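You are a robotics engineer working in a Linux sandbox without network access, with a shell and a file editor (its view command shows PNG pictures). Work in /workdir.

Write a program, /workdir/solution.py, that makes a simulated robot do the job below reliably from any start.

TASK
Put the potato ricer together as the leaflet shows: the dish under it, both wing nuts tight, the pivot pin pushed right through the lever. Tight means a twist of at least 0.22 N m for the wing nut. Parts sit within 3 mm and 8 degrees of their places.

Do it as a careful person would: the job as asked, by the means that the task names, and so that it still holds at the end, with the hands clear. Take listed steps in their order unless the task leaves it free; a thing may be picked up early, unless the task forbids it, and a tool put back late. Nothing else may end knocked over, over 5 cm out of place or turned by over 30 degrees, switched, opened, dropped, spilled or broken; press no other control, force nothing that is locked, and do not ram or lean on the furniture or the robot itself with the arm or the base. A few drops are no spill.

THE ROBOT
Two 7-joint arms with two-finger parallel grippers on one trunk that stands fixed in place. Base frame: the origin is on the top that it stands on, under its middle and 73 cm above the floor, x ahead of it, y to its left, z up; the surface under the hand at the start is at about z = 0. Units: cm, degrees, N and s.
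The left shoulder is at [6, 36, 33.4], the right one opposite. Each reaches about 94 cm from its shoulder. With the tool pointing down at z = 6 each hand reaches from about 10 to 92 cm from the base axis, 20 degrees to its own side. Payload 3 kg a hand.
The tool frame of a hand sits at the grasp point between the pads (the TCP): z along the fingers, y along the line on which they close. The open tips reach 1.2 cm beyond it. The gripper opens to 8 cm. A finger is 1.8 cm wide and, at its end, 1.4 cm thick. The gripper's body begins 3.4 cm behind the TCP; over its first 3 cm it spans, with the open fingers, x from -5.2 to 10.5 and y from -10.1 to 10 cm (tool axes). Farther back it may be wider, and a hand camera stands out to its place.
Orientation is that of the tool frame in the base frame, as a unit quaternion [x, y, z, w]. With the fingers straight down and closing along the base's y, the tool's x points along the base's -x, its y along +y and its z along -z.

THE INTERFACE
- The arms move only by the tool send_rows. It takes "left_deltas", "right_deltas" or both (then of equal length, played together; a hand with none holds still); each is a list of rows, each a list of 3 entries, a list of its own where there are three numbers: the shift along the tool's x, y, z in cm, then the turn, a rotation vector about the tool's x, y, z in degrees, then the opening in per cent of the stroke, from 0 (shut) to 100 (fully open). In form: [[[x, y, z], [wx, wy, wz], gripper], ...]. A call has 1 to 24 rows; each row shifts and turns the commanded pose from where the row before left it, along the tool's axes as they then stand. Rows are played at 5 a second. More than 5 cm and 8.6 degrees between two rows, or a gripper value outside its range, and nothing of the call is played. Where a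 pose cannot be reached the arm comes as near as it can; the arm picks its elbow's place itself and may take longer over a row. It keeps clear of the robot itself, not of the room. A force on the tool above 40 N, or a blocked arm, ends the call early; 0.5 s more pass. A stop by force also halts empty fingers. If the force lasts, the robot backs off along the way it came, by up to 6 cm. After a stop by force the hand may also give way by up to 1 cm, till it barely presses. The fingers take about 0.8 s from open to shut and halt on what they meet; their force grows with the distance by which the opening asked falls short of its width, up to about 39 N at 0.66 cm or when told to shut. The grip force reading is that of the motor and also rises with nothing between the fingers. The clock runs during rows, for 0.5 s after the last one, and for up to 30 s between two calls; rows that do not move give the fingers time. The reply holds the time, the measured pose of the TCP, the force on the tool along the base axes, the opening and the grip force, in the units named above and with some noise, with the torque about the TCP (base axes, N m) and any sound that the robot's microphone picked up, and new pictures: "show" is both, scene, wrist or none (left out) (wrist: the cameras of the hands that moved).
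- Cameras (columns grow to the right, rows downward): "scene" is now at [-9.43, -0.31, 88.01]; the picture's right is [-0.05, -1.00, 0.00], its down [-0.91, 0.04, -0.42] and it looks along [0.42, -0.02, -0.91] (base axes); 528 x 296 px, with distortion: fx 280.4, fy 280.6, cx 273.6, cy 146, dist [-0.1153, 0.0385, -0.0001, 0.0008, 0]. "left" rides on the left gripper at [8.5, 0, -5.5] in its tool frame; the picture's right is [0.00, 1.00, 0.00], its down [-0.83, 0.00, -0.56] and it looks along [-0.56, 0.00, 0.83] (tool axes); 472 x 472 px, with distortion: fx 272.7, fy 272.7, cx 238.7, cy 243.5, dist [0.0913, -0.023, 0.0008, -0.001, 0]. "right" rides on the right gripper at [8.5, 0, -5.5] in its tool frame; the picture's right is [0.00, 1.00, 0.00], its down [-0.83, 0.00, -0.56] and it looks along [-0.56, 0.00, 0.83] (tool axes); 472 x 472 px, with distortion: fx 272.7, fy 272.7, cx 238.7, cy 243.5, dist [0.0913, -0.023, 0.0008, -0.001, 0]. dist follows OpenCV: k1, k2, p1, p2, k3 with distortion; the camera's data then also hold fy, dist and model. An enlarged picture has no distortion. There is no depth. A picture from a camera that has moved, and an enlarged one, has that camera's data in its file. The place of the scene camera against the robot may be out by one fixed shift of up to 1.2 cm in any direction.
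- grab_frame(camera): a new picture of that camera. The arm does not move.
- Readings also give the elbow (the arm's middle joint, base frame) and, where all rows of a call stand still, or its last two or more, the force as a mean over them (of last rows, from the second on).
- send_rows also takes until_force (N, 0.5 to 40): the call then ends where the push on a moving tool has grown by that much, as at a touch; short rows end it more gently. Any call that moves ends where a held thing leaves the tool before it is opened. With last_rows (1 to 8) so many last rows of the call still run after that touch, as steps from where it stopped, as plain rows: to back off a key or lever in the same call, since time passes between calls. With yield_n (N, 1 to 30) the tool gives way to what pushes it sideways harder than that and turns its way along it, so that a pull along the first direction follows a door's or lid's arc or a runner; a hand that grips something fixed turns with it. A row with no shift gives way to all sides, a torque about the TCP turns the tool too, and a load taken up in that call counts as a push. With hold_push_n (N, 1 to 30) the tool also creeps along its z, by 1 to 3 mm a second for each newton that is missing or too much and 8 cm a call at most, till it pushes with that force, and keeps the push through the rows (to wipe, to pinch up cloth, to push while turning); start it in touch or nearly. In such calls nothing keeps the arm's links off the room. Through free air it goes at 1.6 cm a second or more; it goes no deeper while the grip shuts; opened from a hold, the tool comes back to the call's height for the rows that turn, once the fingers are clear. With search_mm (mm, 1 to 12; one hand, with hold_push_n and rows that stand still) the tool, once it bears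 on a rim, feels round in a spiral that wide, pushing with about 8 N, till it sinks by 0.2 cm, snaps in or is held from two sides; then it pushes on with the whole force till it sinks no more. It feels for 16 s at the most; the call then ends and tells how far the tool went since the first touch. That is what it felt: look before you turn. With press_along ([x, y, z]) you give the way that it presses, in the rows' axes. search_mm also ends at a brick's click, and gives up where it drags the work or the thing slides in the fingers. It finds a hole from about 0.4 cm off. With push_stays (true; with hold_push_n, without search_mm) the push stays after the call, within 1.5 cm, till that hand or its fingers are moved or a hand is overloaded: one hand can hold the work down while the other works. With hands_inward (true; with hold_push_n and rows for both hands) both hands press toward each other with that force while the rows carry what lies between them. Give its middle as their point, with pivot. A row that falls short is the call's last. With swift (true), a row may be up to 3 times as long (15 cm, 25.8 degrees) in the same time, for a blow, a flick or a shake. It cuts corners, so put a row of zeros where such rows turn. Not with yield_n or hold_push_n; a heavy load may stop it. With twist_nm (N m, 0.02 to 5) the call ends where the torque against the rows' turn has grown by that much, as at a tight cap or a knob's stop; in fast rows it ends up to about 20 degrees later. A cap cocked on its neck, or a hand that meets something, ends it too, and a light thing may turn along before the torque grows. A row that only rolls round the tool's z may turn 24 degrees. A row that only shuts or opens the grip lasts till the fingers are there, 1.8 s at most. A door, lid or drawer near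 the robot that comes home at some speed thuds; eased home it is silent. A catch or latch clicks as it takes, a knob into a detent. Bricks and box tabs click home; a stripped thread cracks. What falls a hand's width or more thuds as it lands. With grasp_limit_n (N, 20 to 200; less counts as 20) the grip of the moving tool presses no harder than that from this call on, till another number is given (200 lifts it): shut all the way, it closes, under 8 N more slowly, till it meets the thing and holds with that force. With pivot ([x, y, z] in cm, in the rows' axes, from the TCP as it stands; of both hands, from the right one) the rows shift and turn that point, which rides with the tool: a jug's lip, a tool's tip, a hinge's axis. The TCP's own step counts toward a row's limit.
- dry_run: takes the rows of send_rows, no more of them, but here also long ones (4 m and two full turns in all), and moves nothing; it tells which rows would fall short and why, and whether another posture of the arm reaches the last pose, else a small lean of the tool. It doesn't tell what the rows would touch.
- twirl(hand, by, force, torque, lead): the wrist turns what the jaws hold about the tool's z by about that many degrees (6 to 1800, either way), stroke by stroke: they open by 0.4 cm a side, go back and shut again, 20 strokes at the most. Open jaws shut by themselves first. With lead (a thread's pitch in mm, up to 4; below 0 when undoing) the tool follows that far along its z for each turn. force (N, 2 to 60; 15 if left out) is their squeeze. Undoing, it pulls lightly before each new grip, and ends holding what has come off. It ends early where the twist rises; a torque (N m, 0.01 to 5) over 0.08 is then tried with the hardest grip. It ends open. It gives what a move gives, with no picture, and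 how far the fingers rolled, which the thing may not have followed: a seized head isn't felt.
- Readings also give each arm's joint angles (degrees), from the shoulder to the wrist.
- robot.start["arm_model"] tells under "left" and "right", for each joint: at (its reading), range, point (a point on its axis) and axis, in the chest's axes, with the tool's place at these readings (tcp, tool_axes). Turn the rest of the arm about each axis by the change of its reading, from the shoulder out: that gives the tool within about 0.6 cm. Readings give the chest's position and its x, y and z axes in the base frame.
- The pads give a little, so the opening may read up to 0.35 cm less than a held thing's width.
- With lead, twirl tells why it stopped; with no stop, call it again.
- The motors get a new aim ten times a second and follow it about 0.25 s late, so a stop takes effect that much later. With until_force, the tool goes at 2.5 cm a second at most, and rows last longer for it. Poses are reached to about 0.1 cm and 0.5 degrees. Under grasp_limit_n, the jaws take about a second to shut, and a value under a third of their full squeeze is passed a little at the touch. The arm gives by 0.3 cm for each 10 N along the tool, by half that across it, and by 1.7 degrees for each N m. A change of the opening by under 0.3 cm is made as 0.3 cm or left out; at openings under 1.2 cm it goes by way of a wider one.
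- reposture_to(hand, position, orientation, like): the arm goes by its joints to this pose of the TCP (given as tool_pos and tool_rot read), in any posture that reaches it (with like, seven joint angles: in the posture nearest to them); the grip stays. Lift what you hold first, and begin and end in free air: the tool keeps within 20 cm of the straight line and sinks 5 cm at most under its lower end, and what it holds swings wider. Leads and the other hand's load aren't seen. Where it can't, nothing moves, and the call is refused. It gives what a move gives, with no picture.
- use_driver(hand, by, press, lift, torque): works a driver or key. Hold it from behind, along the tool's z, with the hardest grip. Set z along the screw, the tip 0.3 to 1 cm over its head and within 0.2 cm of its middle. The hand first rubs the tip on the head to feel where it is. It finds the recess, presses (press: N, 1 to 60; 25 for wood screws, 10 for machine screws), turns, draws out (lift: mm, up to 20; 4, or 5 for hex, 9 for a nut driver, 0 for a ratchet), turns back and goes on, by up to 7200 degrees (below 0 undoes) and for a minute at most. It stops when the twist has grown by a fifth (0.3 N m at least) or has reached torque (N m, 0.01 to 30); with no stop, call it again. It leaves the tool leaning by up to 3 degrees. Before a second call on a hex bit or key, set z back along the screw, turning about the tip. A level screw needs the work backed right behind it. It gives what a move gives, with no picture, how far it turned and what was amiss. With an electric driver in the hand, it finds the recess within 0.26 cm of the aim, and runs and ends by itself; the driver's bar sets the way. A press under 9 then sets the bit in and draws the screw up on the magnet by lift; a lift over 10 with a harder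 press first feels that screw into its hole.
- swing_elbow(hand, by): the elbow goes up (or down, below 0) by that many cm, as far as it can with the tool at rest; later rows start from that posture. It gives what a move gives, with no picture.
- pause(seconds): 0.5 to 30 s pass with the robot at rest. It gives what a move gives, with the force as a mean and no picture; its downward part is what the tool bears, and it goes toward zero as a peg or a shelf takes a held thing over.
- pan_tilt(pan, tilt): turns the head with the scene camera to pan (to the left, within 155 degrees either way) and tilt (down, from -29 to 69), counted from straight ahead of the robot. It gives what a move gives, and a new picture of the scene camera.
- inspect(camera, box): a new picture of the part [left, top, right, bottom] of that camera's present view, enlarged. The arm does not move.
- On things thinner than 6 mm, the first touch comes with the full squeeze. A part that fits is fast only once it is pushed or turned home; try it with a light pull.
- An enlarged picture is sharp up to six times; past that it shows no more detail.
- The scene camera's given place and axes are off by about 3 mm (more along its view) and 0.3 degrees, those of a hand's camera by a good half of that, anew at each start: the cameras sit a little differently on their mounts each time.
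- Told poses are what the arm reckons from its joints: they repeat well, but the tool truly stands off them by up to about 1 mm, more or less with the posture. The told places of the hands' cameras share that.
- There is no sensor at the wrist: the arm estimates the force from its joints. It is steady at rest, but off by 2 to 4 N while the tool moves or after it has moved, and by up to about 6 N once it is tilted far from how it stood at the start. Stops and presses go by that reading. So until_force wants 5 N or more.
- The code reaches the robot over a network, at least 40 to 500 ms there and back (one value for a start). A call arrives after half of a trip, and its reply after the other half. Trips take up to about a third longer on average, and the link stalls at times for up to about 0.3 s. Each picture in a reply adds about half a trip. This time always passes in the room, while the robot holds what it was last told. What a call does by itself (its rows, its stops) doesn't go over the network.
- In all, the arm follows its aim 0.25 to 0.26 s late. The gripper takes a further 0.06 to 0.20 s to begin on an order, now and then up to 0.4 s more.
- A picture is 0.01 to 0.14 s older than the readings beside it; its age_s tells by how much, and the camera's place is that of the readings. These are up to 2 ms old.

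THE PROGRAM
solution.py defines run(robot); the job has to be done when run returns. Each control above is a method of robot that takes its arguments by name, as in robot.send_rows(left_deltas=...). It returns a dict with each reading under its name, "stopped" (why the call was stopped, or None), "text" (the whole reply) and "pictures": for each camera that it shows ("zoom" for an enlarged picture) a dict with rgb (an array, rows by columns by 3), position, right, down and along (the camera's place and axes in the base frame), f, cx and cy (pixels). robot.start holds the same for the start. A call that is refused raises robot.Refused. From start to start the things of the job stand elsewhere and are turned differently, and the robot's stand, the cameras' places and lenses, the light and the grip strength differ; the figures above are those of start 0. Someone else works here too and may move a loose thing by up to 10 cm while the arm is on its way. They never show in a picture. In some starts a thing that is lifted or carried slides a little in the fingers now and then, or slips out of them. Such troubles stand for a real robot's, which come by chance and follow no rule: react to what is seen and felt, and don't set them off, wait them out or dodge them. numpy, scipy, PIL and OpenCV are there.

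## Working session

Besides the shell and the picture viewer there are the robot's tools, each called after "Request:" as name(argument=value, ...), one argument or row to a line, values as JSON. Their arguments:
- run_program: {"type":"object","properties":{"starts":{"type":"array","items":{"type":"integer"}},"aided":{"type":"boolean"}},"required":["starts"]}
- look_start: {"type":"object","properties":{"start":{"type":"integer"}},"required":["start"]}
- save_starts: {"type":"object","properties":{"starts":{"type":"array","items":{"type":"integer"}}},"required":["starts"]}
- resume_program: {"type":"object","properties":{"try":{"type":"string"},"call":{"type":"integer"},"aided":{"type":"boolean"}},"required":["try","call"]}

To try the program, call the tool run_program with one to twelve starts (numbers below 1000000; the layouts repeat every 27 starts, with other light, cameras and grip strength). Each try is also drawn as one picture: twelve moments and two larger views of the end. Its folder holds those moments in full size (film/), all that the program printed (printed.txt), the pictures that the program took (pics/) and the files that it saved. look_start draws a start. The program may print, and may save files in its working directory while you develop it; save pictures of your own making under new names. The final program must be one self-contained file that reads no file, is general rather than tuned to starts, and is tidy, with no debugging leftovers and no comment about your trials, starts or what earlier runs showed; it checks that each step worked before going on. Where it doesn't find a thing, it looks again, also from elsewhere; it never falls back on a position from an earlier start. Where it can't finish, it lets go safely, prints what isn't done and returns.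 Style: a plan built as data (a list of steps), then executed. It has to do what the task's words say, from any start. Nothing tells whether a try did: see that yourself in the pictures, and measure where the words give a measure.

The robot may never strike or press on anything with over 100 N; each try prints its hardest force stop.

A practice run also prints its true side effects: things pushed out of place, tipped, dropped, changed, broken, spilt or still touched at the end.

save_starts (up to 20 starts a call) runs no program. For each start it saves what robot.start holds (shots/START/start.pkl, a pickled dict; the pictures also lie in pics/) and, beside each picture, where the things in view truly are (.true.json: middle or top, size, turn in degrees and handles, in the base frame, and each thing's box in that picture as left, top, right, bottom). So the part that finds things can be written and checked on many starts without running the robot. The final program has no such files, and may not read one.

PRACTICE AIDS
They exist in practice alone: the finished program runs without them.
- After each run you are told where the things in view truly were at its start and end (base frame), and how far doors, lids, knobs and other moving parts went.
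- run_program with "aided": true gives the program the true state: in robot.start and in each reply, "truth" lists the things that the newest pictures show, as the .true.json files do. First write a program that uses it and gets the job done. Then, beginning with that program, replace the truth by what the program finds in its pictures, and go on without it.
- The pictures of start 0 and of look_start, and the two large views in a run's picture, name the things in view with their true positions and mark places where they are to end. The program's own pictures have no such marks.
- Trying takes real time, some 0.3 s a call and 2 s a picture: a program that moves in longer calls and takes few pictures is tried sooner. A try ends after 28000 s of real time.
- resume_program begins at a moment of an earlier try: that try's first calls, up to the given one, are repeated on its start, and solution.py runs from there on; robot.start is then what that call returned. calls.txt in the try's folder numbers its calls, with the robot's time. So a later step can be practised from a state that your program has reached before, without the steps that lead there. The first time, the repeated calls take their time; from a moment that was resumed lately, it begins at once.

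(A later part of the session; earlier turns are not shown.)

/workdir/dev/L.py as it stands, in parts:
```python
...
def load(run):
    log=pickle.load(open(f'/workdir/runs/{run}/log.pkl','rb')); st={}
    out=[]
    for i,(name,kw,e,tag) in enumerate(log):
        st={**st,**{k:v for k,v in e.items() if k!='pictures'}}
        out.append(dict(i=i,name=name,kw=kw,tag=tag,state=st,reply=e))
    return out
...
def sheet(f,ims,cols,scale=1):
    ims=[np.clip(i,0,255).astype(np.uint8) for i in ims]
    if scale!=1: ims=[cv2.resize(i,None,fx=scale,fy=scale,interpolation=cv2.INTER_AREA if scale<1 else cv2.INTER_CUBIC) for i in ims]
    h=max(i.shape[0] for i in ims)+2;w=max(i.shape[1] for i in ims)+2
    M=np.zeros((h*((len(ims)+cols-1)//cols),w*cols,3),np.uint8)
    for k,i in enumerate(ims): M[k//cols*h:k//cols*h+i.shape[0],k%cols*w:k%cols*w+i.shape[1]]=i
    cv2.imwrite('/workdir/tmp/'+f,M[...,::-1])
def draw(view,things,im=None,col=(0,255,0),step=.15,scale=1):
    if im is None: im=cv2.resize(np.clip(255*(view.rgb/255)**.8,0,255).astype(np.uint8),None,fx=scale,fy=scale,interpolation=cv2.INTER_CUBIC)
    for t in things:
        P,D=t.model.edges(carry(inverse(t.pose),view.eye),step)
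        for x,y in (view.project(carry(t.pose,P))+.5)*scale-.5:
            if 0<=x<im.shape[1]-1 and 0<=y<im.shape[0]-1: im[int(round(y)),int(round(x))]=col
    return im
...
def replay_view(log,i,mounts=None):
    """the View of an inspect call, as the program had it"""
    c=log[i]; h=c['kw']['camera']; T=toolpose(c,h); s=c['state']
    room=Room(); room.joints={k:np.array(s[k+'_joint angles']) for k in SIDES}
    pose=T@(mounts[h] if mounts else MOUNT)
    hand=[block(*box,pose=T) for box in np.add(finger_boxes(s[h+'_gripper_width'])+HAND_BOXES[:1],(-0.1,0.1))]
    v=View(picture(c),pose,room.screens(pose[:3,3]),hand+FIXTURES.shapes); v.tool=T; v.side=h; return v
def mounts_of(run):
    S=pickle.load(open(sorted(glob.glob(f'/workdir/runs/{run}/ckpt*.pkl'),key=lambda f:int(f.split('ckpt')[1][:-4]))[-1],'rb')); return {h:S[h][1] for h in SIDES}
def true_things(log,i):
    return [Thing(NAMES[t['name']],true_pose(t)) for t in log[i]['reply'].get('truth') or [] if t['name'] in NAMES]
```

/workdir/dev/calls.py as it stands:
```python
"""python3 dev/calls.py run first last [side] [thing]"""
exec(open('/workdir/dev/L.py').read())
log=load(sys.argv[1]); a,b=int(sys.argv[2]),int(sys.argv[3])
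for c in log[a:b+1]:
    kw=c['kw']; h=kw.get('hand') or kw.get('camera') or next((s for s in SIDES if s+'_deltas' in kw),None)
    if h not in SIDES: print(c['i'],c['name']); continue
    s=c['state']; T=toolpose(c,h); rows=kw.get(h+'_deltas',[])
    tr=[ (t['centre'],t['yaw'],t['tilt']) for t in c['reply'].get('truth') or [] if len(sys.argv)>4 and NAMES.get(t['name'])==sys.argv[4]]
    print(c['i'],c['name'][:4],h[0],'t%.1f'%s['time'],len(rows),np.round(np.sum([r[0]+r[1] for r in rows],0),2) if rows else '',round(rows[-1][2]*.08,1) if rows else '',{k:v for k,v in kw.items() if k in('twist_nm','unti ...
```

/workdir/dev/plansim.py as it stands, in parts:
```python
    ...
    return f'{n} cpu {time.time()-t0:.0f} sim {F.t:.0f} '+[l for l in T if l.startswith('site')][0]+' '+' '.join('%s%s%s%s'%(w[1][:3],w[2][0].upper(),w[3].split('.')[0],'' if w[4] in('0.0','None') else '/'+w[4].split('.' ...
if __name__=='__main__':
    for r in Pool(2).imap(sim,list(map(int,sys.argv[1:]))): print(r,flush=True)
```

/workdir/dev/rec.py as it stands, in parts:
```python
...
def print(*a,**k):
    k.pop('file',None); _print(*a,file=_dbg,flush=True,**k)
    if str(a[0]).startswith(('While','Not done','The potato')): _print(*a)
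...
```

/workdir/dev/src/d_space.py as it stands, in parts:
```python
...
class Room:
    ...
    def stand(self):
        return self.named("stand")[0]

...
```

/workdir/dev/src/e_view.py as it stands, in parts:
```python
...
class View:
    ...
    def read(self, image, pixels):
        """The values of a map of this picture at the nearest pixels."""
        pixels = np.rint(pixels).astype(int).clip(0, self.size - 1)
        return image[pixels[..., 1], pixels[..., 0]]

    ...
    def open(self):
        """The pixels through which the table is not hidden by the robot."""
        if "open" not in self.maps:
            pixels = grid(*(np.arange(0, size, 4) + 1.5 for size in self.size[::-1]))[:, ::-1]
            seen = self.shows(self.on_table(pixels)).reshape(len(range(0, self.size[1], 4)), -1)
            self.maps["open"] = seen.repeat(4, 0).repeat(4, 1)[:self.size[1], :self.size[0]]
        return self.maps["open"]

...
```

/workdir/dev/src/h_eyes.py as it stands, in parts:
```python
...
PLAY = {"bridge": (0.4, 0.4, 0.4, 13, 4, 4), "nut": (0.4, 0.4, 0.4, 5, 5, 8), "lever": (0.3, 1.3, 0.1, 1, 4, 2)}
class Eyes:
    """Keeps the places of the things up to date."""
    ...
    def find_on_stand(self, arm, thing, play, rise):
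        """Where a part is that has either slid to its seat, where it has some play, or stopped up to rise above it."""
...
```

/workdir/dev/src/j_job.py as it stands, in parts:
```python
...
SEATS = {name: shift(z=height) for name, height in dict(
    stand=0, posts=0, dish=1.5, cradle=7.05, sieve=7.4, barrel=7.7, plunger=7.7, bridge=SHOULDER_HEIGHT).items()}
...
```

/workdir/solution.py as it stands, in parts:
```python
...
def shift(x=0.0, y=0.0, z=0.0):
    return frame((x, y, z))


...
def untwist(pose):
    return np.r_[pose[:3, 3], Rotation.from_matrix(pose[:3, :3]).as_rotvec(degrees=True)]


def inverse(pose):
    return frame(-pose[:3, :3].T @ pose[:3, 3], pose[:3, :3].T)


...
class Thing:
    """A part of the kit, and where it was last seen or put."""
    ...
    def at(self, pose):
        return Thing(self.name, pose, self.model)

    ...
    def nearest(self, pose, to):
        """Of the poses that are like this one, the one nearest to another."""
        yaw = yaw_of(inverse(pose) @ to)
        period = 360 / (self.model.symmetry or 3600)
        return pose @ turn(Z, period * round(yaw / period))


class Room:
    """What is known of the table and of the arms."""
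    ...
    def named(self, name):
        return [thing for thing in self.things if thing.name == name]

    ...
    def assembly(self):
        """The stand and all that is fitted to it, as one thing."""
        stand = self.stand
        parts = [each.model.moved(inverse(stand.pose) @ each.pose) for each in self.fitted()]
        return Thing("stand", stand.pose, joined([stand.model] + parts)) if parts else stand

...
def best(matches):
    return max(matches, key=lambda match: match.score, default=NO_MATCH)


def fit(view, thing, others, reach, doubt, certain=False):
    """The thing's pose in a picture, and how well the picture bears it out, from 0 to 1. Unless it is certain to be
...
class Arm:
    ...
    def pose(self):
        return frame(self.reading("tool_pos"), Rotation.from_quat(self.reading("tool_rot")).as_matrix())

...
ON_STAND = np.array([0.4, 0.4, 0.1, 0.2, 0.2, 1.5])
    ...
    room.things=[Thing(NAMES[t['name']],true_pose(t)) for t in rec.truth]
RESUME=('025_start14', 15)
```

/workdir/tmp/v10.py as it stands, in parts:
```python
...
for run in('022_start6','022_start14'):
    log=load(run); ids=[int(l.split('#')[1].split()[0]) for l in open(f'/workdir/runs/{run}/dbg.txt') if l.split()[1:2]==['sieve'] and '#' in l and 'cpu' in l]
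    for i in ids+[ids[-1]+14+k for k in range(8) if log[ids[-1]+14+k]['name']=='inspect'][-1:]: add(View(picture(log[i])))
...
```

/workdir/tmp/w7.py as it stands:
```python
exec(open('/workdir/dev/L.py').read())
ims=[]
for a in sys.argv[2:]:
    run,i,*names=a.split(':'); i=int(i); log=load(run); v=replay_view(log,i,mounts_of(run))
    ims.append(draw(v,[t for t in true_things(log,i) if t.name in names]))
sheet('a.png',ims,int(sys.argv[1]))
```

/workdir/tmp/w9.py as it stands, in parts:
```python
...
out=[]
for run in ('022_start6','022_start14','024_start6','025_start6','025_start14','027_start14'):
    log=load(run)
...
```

View /workdir/runs/028_start14/film.png

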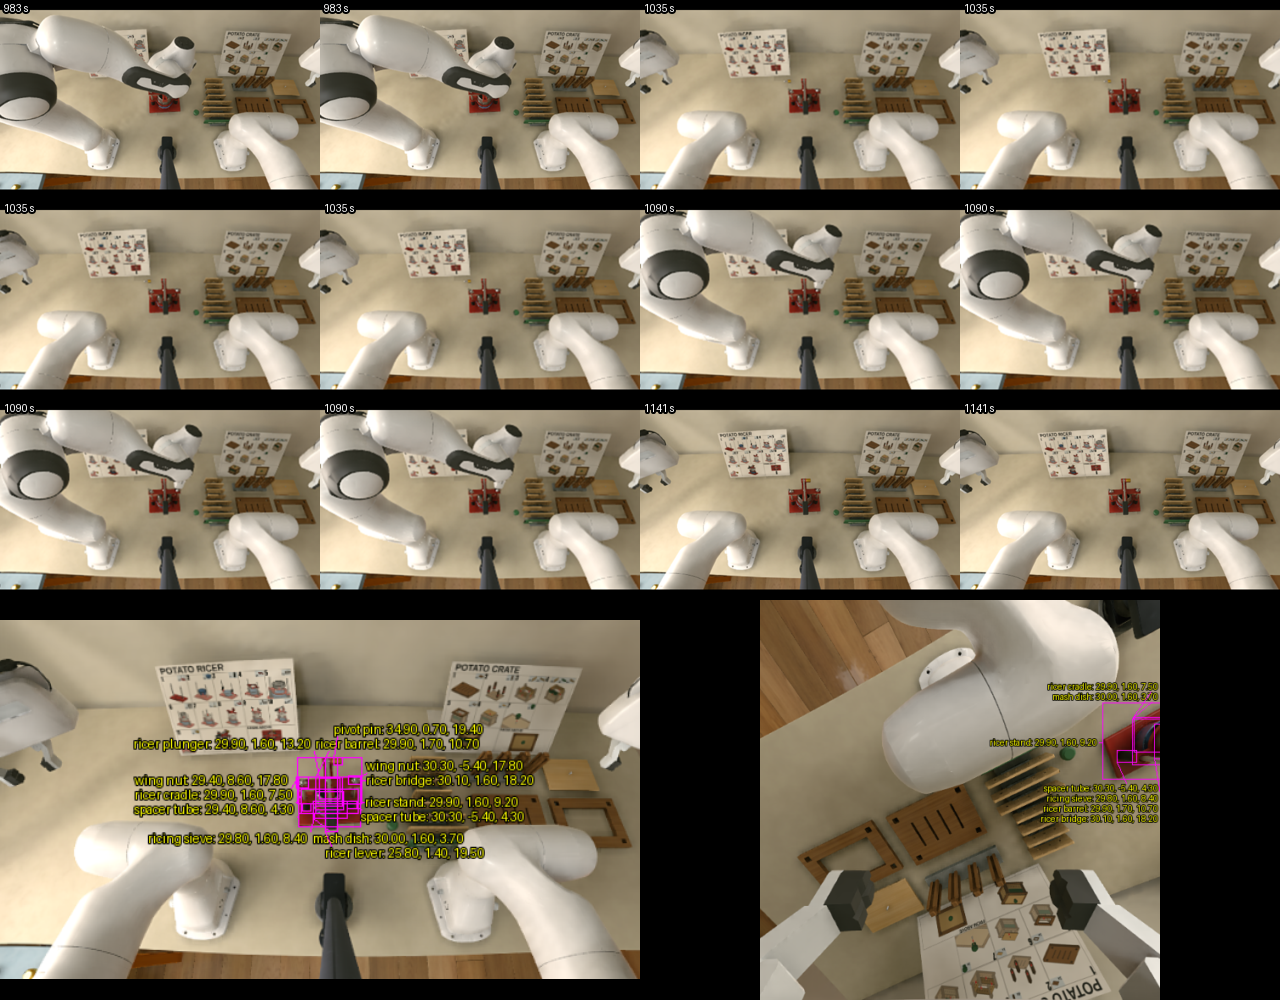

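```bash
cd /workdir; python3 tmp/w7.py 3 028_start14:21 028_start14:25 028_start14:56 028_start14:62 028_start14:67 028_start14:76; python3 dev/calls.py 028_start14 56 77 pin; python3 - <<'E'
exec(open('/workdir/dev/L.py').read())
log=load('028_start14')
for i in (21,56,62,67,74,76):
    print(i,log[i]['name'])
    for t in log[i]['reply'].get('truth') or []:
        if t['name'] in('pivot pin','ricer lever','ricer bridge','ricer plunger','ricer stand'): print('  ',{k:v for k,v in t.items() if k!='box'})
E
```

```text
56 insp l t1090.3 0    -> [35.26 -3.46 23.52] yaw 94 tilt 11.0 w 1.96 27.9 F [1.7, -0.6, 0.7] M [0.0, 0.21, -0.07]  [([35.2, -2.1, 22.9], -86.0, 4)]
57 send l t1094.3 5 [-0.63 -0.1   3.42 -0.04  0.78  0.11] 0.0  -> [35.21 -3.43 20.11] yaw 94 tilt 11.8 w 1.96 28.3 F [2.2, 0.1, 0.5] M [0.02, 0.18, 0.01]  [([35.1, -2.1, 19.5], -86.0, 4)]
58 send l t1096.6 12 [ 3.1  -0.04  0.72 -0.09  0.04  0.03] 0.0 {'until_force': 7.0} -> [35.06 -2.18 20.14] yaw 94 tilt 12.5 w 1.96 27.6 F [0.7, 0.6, 3.2] M [0.19, 0.14, -0.03] stopped in row 7 (left hand): the force  [([35.0, -0.8, 19.5], -86.0, 3)]
59 send l t1106.2 2 [0. 0. 0. 0. 0. 0.] 0.0 {'search_mm': 3} -> [34.96 -0.67 20.21] yaw 94 tilt 10.2 w 1.96 27.8 F [1.4, -0.8, 0.3] M [0.06, 0.08, 0.18] stopped in row 2 (left hand): it sank an [([34.9, 0.6, 19.6], -87.0, 4)]
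60 send l t1107.7 1 [0. 0. 0. 0. 0. 0.] 4.0  -> [34.96 -0.66 20.2 ] yaw 94 tilt 10.2 w 3.95 0.0 F [0.9, 0.9, 0.8] M [-0.05, 0.05, 0.15]  [([34.9, 0.6, 19.4], -87.0, 3)]
61 send l t1109.5 4 [ 0.71  0.06 -3.94  0.    0.    0.  ] 4.0  -> [34.96 -0.66 24.15] yaw 94 tilt 10.2 w 3.95 0.2 F [2.3, 0.4, -0.1] M [-0.09, 0.17, 0.05]  [([34.9, 0.6, 19.4], -87.0, 3)]
62 insp l t1109.5 0    -> [34.96 -0.66 24.15] yaw 94 tilt 10.2 w 3.95 0.2 F [2.3, 0.4, -0.1] M [-0.09, 0.17, 0.05]  [([34.9, 0.6, 19.4], -87.0, 3)]
63 send l t1111.7 2 [ 0.43  0.03 -2.39  0.    0.    0.  ] 4.0  -> [34.93 -0.67 26.57] yaw 94 tilt 10.1 w 3.95 0.1 F [0.2, 0.3, -0.1] M [-0.1, -0.09, -0.03]  [([34.9, 0.6, 19.4], -87.0, 3)]
64 repo l t1114.7 0    -> [11.57 43.19 53.9 ] yaw -154 tilt 16.4 w 3.95 0.1 F [1.9, 0.5, 0.4] M [-0.05, 0.07, -0.12]  [([34.9, 0.6, 19.4], -87.0, 3)]
65 repo r t1117.8 0    -> [34.87  0.83 25.65] yaw -176 tilt 0.3 w 2.97 0.1 F [3.0, -2.3, -0.3] M [0.3, 0.27, 0.1]  [([34.9, 0.6, 19.4], -87.0, 3)]
66 send r t1119.4 1 [-0.03  0.01 -0.05 -0.23 -0.12  0.14] 8.0  -> [34.93  0.82 25.81] yaw -177 tilt 0.5 w 7.98 0.0 F [2.0, -2.6, 1.6] M [0.43, 0.23, 0.08]  [([34.9, 0.6, 19.4], -87.0, 3)]
67 insp r t1119.4 0    -> [34.93  0.82 25.81] yaw -177 tilt 0.5 w 7.98 0.0 F [2.0, -2.6, 1.6] M [0.43, 0.23, 0.08]  [([34.9, 0.6, 19.4], -87.0, 3)]
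68 send r t1121.2 1 [-0.05  0.03  0.11  0.46  0.02 -0.34] 8.0  -> [35.02  0.82 25.65] yaw -176 tilt 0.1 w 7.98 0.1 F [1.7, -2.0, -0.2] M [0.35, 0.17, 0.18]  [([34.9, 0.6, 19.4], -87.0, 3)]
69 send r t1124.5 12 [ 0.03  0.04  5.95  0.   -0.11 -0.23] 8.0 {'until_force': 10} -> [35.01  0.86 19.63] yaw -176 tilt 0.3 w 7.98 0.0 F [2.5, -2.5, 1.1] M [0.41, 0.27, 0.19]  [([34.9, 0.6, 19.4], -87.0, 3)]
70 send r t1130.4 1 [0. 0. 0. 0. 0. 0.] 0.0  -> [35.02  0.91 19.68] yaw -176 tilt 0.6 w 4.9 28.1 F [2.0, 1.1, 0.4] M [0.23, 0.1, 0.2]  [([34.9, 0.8, 19.4], -86.0, 3)]
71 pause
72 send r t1133.8 1 [0. 0. 0. 0. 0. 0.] 8.0  -> [35.01  0.84 19.64] yaw -176 tilt 0.6 w 8.01 0.1 F [1.6, -1.0, 0.8] M [0.23, 0.11, 0.1]  [([34.9, 0.7, 19.4], -86.0, 4)]
73 send r t1135.4 4 [-0.02 -0.03 -4.    0.    0.    0.  ] 8.0  -> [34.98  0.79 23.71] yaw -176 tilt 0.6 w 8.01 0.0 F [1.2, -1.8, 1.3] M [0.29, 0.17, 0.09]  [([34.9, 0.7, 19.4], -86.0, 4)]
74 insp r t1135.4 0    -> [34.98  0.79 23.71] yaw -176 tilt 0.6 w 8.01 0.0 F [1.2, -1.8, 1.3] M [0.29, 0.17, 0.09]  [([34.9, 0.7, 19.4], -86.0, 4)]
75 send r t1137.5 2 [-0.03 -0.04 -5.    0.    0.    0.  ] 8.0  -> [34.99  0.78 28.62] yaw -176 tilt 0.6 w 8.01 0.1 F [0.2, -1.6, -0.5] M [0.32, 0.01, 0.05]  [([34.9, 0.7, 19.4], -86.0, 4)]
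76 insp r t1137.5 0    -> [34.99  0.78 28.62] yaw -176 tilt 0.6 w 8.01 0.1 F [0.2, -1.6, -0.5] M [0.32, 0.01, 0.05]  [([34.9, 0.7, 19.4], -86.0, 4)]
77 repo r t1141.2 0    -> [ 11.58 -43.22  53.87] yaw 154 tilt 16.2 w 8.01 0.1 F [1.8, -1.4, 1.8] M [0.34, 0.25, 0.07]  [([34.9, 0.7, 19.4], -86.0, 4)]
21 inspect
   {'name': 'ricer stand', 'centre': [29.8, 1.6, 9.2], 'size': [19.0, 11.5, 18.4], 'yaw': -86.0, 'tilt': 0, 'foot_top_z': [0.0, 18.4]}
   {'name': 'ricer plunger', 'centre': [29.8, 1.6, 13.2], 'size': [6.5, 6.5, 10.9], 'yaw': -86.0, 'tilt': 0, 'foot_top_z': [7.7, 18.6]}
   {'name': 'ricer bridge', 'centre': [30.1, 1.6, 18.2], 'size': [17.0, 12.1, 4.8], 'yaw': -86.0, 'tilt': 0, 'foot_top_z': [15.8, 20.6]}
   {'name': 'ricer lever', 'centre': [26.0, 1.3, 19.6], 'size': [2.6, 19.9, 1.8], 'yaw': -87.0, 'tilt': 2, 'foot_top_z': [18.3, 20.8]}
   {'name': 'pivot pin', 'centre': [45.9, 13.2, 1.0], 'size': [4.6, 2.0, 2.0], 'yaw': -82.0, 'tilt': 0, 'foot_top_z': [0.0, 2.0]}
56 inspect
   {'name': 'ricer stand', 'centre': [29.8, 1.6, 9.2], 'size': [19.0, 11.5, 18.4], 'yaw': -86.0, 'tilt': 0, 'foot_top_z': [0.0, 18.4]}
   {'name': 'ricer plunger', 'centre': [29.8, 1.6, 13.2], 'size': [6.5, 6.5, 10.9], 'yaw': -86.0, 'tilt': 0, 'foot_top_z': [7.7, 18.6]}
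   {'name': 'ricer bridge', 'centre': [30.1, 1.6, 18.2], 'size': [17.0, 12.1, 4.8], 'yaw': -86.0, 'tilt': 0, 'foot_top_z': [15.8, 20.6]}
   {'name': 'ricer lever', 'centre': [26.0, 1.3, 19.6], 'size': [2.6, 19.9, 1.8], 'yaw': -87.0, 'tilt': 2, 'foot_top_z': [18.3, 20.8]}
   {'name': 'pivot pin', 'centre': [35.2, -2.1, 22.9], 'size': [4.6, 2.0, 2.0], 'yaw': -86.0, 'tilt': 4, 'foot_top_z': [21.7, 24.1]}
62 inspect
   {'name': 'ricer stand', 'centre': [29.9, 1.6, 9.2], 'size': [19.0, 11.5, 18.4], 'yaw': -86.0, 'tilt': 0, 'foot_top_z': [0.0, 18.4]}
   {'name': 'ricer plunger', 'centre': [29.9, 1.6, 13.2], 'size': [6.5, 6.5, 10.9], 'yaw': -85.0, 'tilt': 0, 'foot_top_z': [7.7, 18.6]}
   {'name': 'ricer bridge', 'centre': [30.1, 1.6, 18.2], 'size': [17.0, 12.1, 4.8], 'yaw': -86.0, 'tilt': 0, 'foot_top_z': [15.8, 20.6]}
   {'name': 'ricer lever', 'centre': [25.8, 1.4, 19.5], 'size': [2.6, 19.9, 1.8], 'yaw': -86.0, 'tilt': 0, 'foot_top_z': [18.6, 20.4]}
   {'name': 'pivot pin', 'centre': [34.9, 0.6, 19.4], 'size': [4.6, 2.0, 2.0], 'yaw': -87.0, 'tilt': 3, 'foot_top_z': [18.3, 20.6]}
67 inspect
   {'name': 'ricer stand', 'centre': [29.9, 1.6, 9.2], 'size': [19.0, 11.5, 18.4], 'yaw': -86.0, 'tilt': 0, 'foot_top_z': [0.0, 18.4]}
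   {'name': 'ricer plunger', 'centre': [29.9, 1.6, 13.2], 'size': [6.5, 6.5, 10.9], 'yaw': -85.0, 'tilt': 0, 'foot_top_z': [7.7, 18.6]}
   {'name': 'ricer bridge', 'centre': [30.1, 1.6, 18.2], 'size': [17.0, 12.1, 4.8], 'yaw': -86.0, 'tilt': 0, 'foot_top_z': [15.8, 20.6]}
   {'name': 'ricer lever', 'centre': [25.8, 1.4, 19.5], 'size': [2.6, 19.9, 1.8], 'yaw': -86.0, 'tilt': 0, 'foot_top_z': [18.6, 20.4]}
   {'name': 'pivot pin', 'centre': [34.9, 0.6, 19.4], 'size': [4.6, 2.0, 2.0], 'yaw': -87.0, 'tilt': 3, 'foot_top_z': [18.3, 20.6]}
74 inspect
   {'name': 'ricer stand', 'centre': [29.9, 1.6, 9.2], 'size': [19.0, 11.5, 18.4], 'yaw': -86.0, 'tilt': 0, 'foot_top_z': [0.0, 18.4]}
   {'name': 'ricer plunger', 'centre': [29.9, 1.6, 13.2], 'size': [6.5, 6.5, 10.9], 'yaw': -85.0, 'tilt': 0, 'foot_top_z': [7.7, 18.6]}
   {'name': 'ricer bridge', 'centre': [30.1, 1.6, 18.2], 'size': [17.0, 12.1, 4.8], 'yaw': -86.0, 'tilt': 0, 'foot_top_z': [15.8, 20.6]}
   {'name': 'ricer lever', 'centre': [25.8, 1.4, 19.5], 'size': [2.6, 19.9, 1.8], 'yaw': -86.0, 'tilt': 0, 'foot_top_z': [18.6, 20.4]}
   {'name': 'pivot pin', 'centre': [34.9, 0.7, 19.4], 'size': [4.6, 2.0, 2.0], 'yaw': -86.0, 'tilt': 4, 'foot_top_z': [18.3, 20.6]}
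76 inspect
   {'name': 'ricer stand', 'centre': [29.9, 1.6, 9.2], 'size': [19.0, 11.5, 18.4], 'yaw': -86.0, 'tilt': 0, 'foot_top_z': [0.0, 18.4]}
   {'name': 'ricer plunger', 'centre': [29.9, 1.6, 13.2], 'size': [6.5, 6.5, 10.9], 'yaw': -85.0, 'tilt': 0, 'foot_top_z': [7.7, 18.6]}
   {'name': 'ricer bridge', 'centre': [30.1, 1.6, 18.2], 'size': [17.0, 12.1, 4.8], 'yaw': -86.0, 'tilt': 0, 'foot_top_z': [15.8, 20.6]}
   {'name': 'ricer lever', 'centre': [25.8, 1.4, 19.5], 'size': [2.6, 19.9, 1.8], 'yaw': -86.0, 'tilt': 0, 'foot_top_z': [18.6, 20.4]}
   {'name': 'pivot pin', 'centre': [34.9, 0.7, 19.4], 'size': [4.6, 2.0, 2.0], 'yaw': -86.0, 'tilt': 4, 'foot_top_z': [18.3, 20.6]}
```

View /workdir/tmp/a.png

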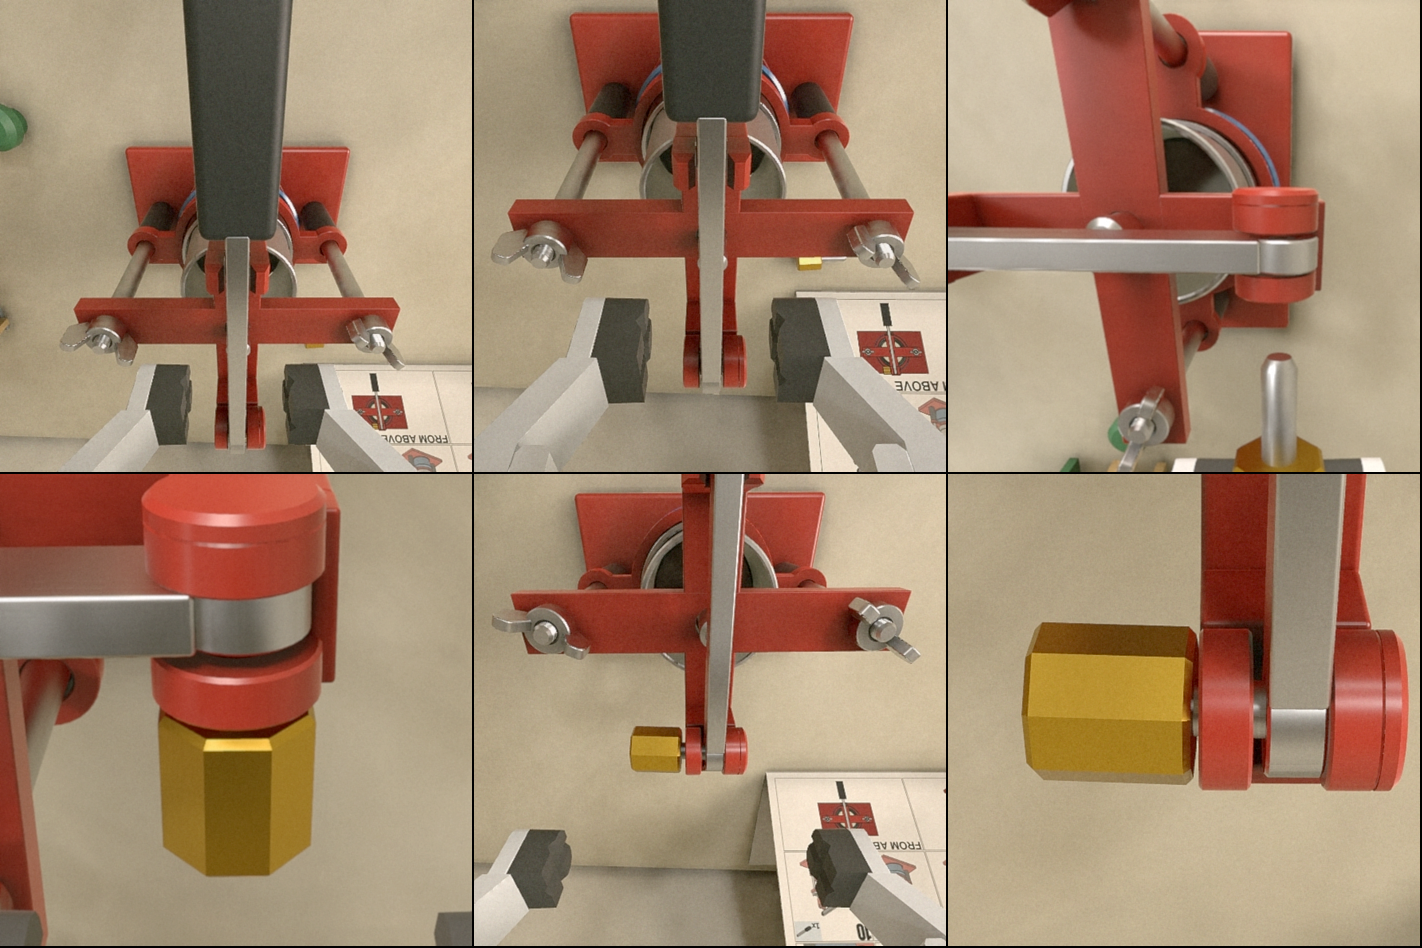

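```bash
cd /workdir; for d in runs/018_* runs/024_* runs/025_* runs/028_*; do echo $d $(stat -c '%y' $d/solution.py | cut -c12-19) $(stat -c '%y' $d/film.png | cut -c12-19); done
cat > tmp/y1.py <<'E'
exec(open('/workdir/dev/L.py').read())
def state(run,step):
    S=pickle.load(open(f'/workdir/runs/{run}/ckpt{step}.pkl','rb')); R=Room()
    R.things=[Thing(n,p) for n,p,_,_ in S['things']]
    for t,(_,_,f,l) in zip(R.things,S['things']): t.fitted,t.lost=f,l
    return R
def step_of(run,i):
    s=0
    for l in open(f'/workdir/runs/{run}/dbg.txt'):
        if l.startswith('==') and int(l.split('#')[1].split()[0])<i: s=int(l.split()[1])
    return s
if __name__=='__main__':
  ims=[]
  for run,i in (('025_start6',278),('025_start6',355),('025_start6',430),('025_start6',505),('025_start14',307)):
    log=load(run); v=replay_view(log,i,mounts_of(run)); R=state(run,step_of(run,i)); A=R.assembly(); T=[t for t in true_things(log,i) if t.name=='stand'][0]
    for off in (0,1.5,6):
        th=A.at(A.pose@shift(off,off/2)); t0=time.time()
        m=best(fit(v,th,[],size*np.array([1,1,0,4]),ON_STAND*(size,size,1,1,1,size),True) for size in(.5,2.5))
        print(run,i,off,'%.2f'%m.score,untwist(inverse(T.nearest(T.pose,A.pose))@m.pose),'%.1fs'%(time.time()-t0))
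        if off==0: ims.append(draw(v,[A.at(m.pose)]))
  log=load('028_start14'); R=state('028_start14',19); v=replay_view(log,74,mounts_of('028_start14')); ims.append(draw(v,R.named('pin')))
  sheet('a.png',ims,3)
E
python3 tmp/y1.py
```

```text
runs/018_start27 16:49:28 00:00:00
runs/018_start30 16:49:29 00:00:00
runs/018_start31 16:49:34 00:00:00
runs/018_start34 16:49:07 00:00:00
runs/018_start35 16:49:08 00:00:00
runs/018_start38 16:49:08 00:00:00
runs/018_start39 16:49:31 00:00:00
runs/018_start41 16:49:08 00:00:00
runs/024_start14 19:51:15 00:00:00
runs/024_start6 19:51:15 00:00:00
runs/025_start14 20:10:41 00:00:00
runs/025_start6 20:10:41 00:00:00
runs/028_start14 21:20:20 00:00:00
025_start6 278 0 0.13 [ 0.    0.01 -0.    0.05 -0.02  0.6 ] 0.8s
025_start6 278 1.5 0.08 [ 0.63 -1.37 -0.01  0.03 -0.    4.04] 0.8s
025_start6 278 6 0.06 [ 4.03  3.13 -0.02  0.02 -0.03  7.92] 0.8s
025_start6 355 0 0.14 [ 0.02  0.04  0.    0.03 -0.02  0.6 ] 0.8s
025_start6 355 1.5 0.09 [ 0.7  -1.29 -0.    0.05 -0.01  4.36] 0.8s
025_start6 355 6 0.05 [ 4.06  3.22 -0.01  0.02 -0.01  9.68] 0.7s
025_start6 430 0 0.14 [ 0.04  0.02  0.    0.1  -0.03  0.61] 0.8s
025_start6 430 1.5 0.10 [ 0.77 -1.17 -0.01  0.06 -0.01  4.18] 0.8s
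025_start6 430 6 0.05 [ 4.17  3.38 -0.01  0.02 -0.03  8.55] 0.7s
025_start6 505 0 0.16 [ 0.05  0.03 -0.01  0.09 -0.04  0.64] 0.8s
025_start6 505 1.5 0.09 [ 0.11 -1.07  0.02  0.03 -0.02 -0.1 ] 0.8s
025_start6 505 6 0.08 [ 5.86  3.44 -0.01 -0.   -0.03  0.38] 0.7s
025_start14 307 0 0.70 [-0.01  0.11  0.07  0.   -0.29  0.67] 1.0s
025_start14 307 1.5 0.70 [-0.02  0.13  0.06  0.04 -0.28  0.75] 0.9s
025_start14 307 6 0.00 [6.02 3.05 0.   0.   0.   0.57] 0.4s
```

View /workdir/tmp/a.png

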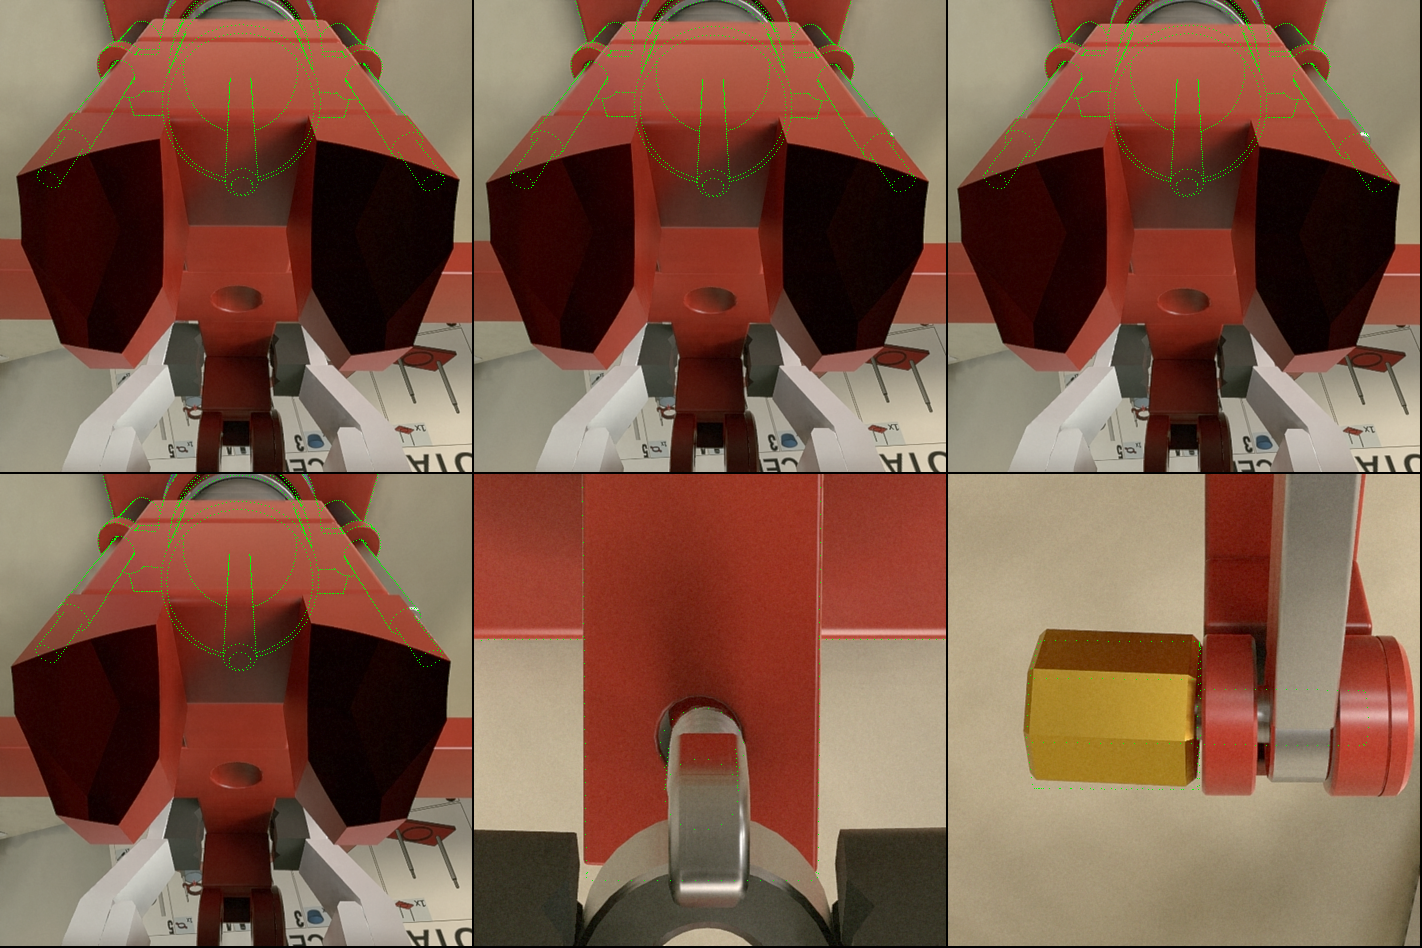

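```bash
cd /workdir; cat > tmp/y2.py <<'E'
exec(open('/workdir/tmp/y1.py').read().split("if __name__")[0])
ims=[]
for run,i in (('025_start6',278),('025_start6',355),('025_start6',430),('025_start6',505),('025_start14',307)):
    log=load(run); v=replay_view(log,i,mounts_of(run)); R=state(run,step_of(run,i)); A=R.assembly(); TT=true_things(log,i); T=[t for t in TT if t.name=='stand'][0]
    O=[t for t in TT if t.name in('bridge',) and run=='025_start6']
    for off in (0,1.5,6):
        th=A.at(A.pose@shift(off,off/2)); t0=time.time()
        m=best(fit(v,th,O,size*np.array([1,1,0,4]),ON_STAND*(size,size,1,1,1,size),True) for size in(.5,2.5))
        print(run,i,off,'%.2f'%m.score,untwist(inverse(T.nearest(T.pose,A.pose))@m.pose),'%.1fs'%(time.time()-t0))
# seat checks
class FA:
    def __init__(s,v): s.v=v
    def look(s,*a): return s.v
def mark(): return ''
for run,i,name,seat in (('025_start6',729,'lever',SEATS['lever']),('025_start6',512,'bridge',SEATS['bridge'])):
    log=load(run); v=replay_view(log,i,mounts_of(run)); R=state(run,step_of(run,i)); th=R.named(name)[0]; th.pose=R.stand.pose@seat
    E=Eyes.__new__(Eyes); E.room=R
    m=E.find_on_stand(FA(v),th,np.array(PLAY[name]),0.9); print(name,m.score,untwist(inverse(th.pose)@m.pose)); ims.append(draw(v,[th.at(m.pose)]))
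sheet('a.png',ims,2)
E
python3 tmp/y2.py; cat dev/fake.py | head -70
```

```text
025_start6 278 0 0.41 [ 0.01 -0.02  0.01  0.1  -0.02  0.51] 0.5s
025_start6 278 1.5 0.32 [ 0.08  0.29 -0.    0.04  0.05 -1.76] 0.4s
025_start6 278 6 0.19 [ 5.5   3.12 -0.01  0.01 -0.    9.03] 0.4s
025_start6 355 0 0.39 [ 0.01  0.    0.01  0.   -0.02  0.53] 0.5s
025_start6 355 1.5 0.44 [ 0.03  0.02  0.01  0.01 -0.01  0.56] 0.4s
025_start6 355 6 0.23 [ 5.26  2.98 -0.    0.03  0.02  9.28] 0.4s
025_start6 430 0 0.43 [ 0.05  0.02  0.01  0.13 -0.04  0.66] 0.5s
025_start6 430 1.5 0.42 [ 0.06  0.04  0.04  0.04 -0.02  0.68] 0.4s
025_start6 430 6 0.24 [ 5.38  3.06 -0.01  0.02 -0.    9.6 ] 0.4s
025_start6 505 0 0.45 [ 0.06  0.03 -0.    0.1  -0.04  0.71] 0.5s
025_start6 505 1.5 0.45 [ 0.07  0.04 -0.01  0.11 -0.04  0.77] 0.5s
025_start6 505 6 0.22 [ 5.68  3.29 -0.04  0.   -0.04  0.27] 0.4s
025_start14 307 0 0.70 [-0.01  0.11  0.07  0.   -0.29  0.67] 1.0s
025_start14 307 1.5 0.70 [-0.02  0.13  0.06  0.04 -0.28  0.75] 1.0s
025_start14 307 6 0.00 [6.02 3.05 0.   0.   0.   0.57] 0.4s
seat lever [ 0.11 -0.28  0.05 -0.18  0.46  0.81] 0.81
lever 0.8075735872154995 [ 0.11 -0.28  0.05 -0.18  0.46  0.81]
seat bridge [-0.05 -0.24  0.04 -7.98 -0.22 -0.25] 0.64
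bridge 0.6376499389091497 [-0.05 -0.24  0.04 -7.98 -0.22 -0.25]
"""kinematic stand-in for the robot, for planner tests"""
import pickle,json,glob,numpy as np
def load(): 
    G={}; exec(compile(open('/workdir/solution.py').read(),'solution.py','exec'),G); return G
class Refused(Exception): pass
class Fake:
    Refused=Refused
    def __init__(s,G,n):
        s.G=G; s.start=pickle.load(open(f'/workdir/shots/{n}/start.pkl','rb')); T={}
        for f in sorted(glob.glob(f'/workdir/shots/{n}/pics/*.true.json')):
            for t in json.load(open(f))['things']: T[(t['name'],tuple(t['centre']))]=t
        s.start['truth']=list(T.values()); s.q={h:np.array(s.start[h+'_joint angles']) for h in('left','right')}; s.t=0; s.w={'left':8,'right':8}
    def reply(s):
        r=dict(time=s.t,stopped=None,text='',pictures={'zoom':s.start['pictures']['left'],'scene':s.start['pictures']['scene']})
        for h,q in s.q.items():
            T=s.G['tool_pose'](h,q); r.update({h+'_tool_pos':T[:3,3].tolist(),h+'_tool_rot':s.G['Rotation'].from_matrix(T[:3,:3]).as_quat().tolist(),h+'_joint angles':q.tolist(),h+'_gripper_width':s.w[h]})
        return r
    def send_rows(s,**kw):
        for h in s.q:
            T=s.G['tool_pose'](h,s.q[h])
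            for row in kw.get(h+'_deltas',[]):
                T=T@s.G['twist'](np.r_[row[0],row[1]]); Q=s.G['postures'](h,T,s.q[h][6]+np.arange(-30,30,.25)); s.t+=.2; s.w[h]=row[2]*.08
                if len(Q): s.q[h]=Q[np.linalg.norm(Q-s.q[h],axis=1).argmin()]
        s.t+=.8; return s.reply()
    def reposture_to(s,hand,like,**kw):
        s.t+=1+np.abs(s.q[hand]-like).max()/40; s.q[hand]=np.array(like); return s.reply()
    def __getattr__(s,n): return lambda **kw:s.reply()
```

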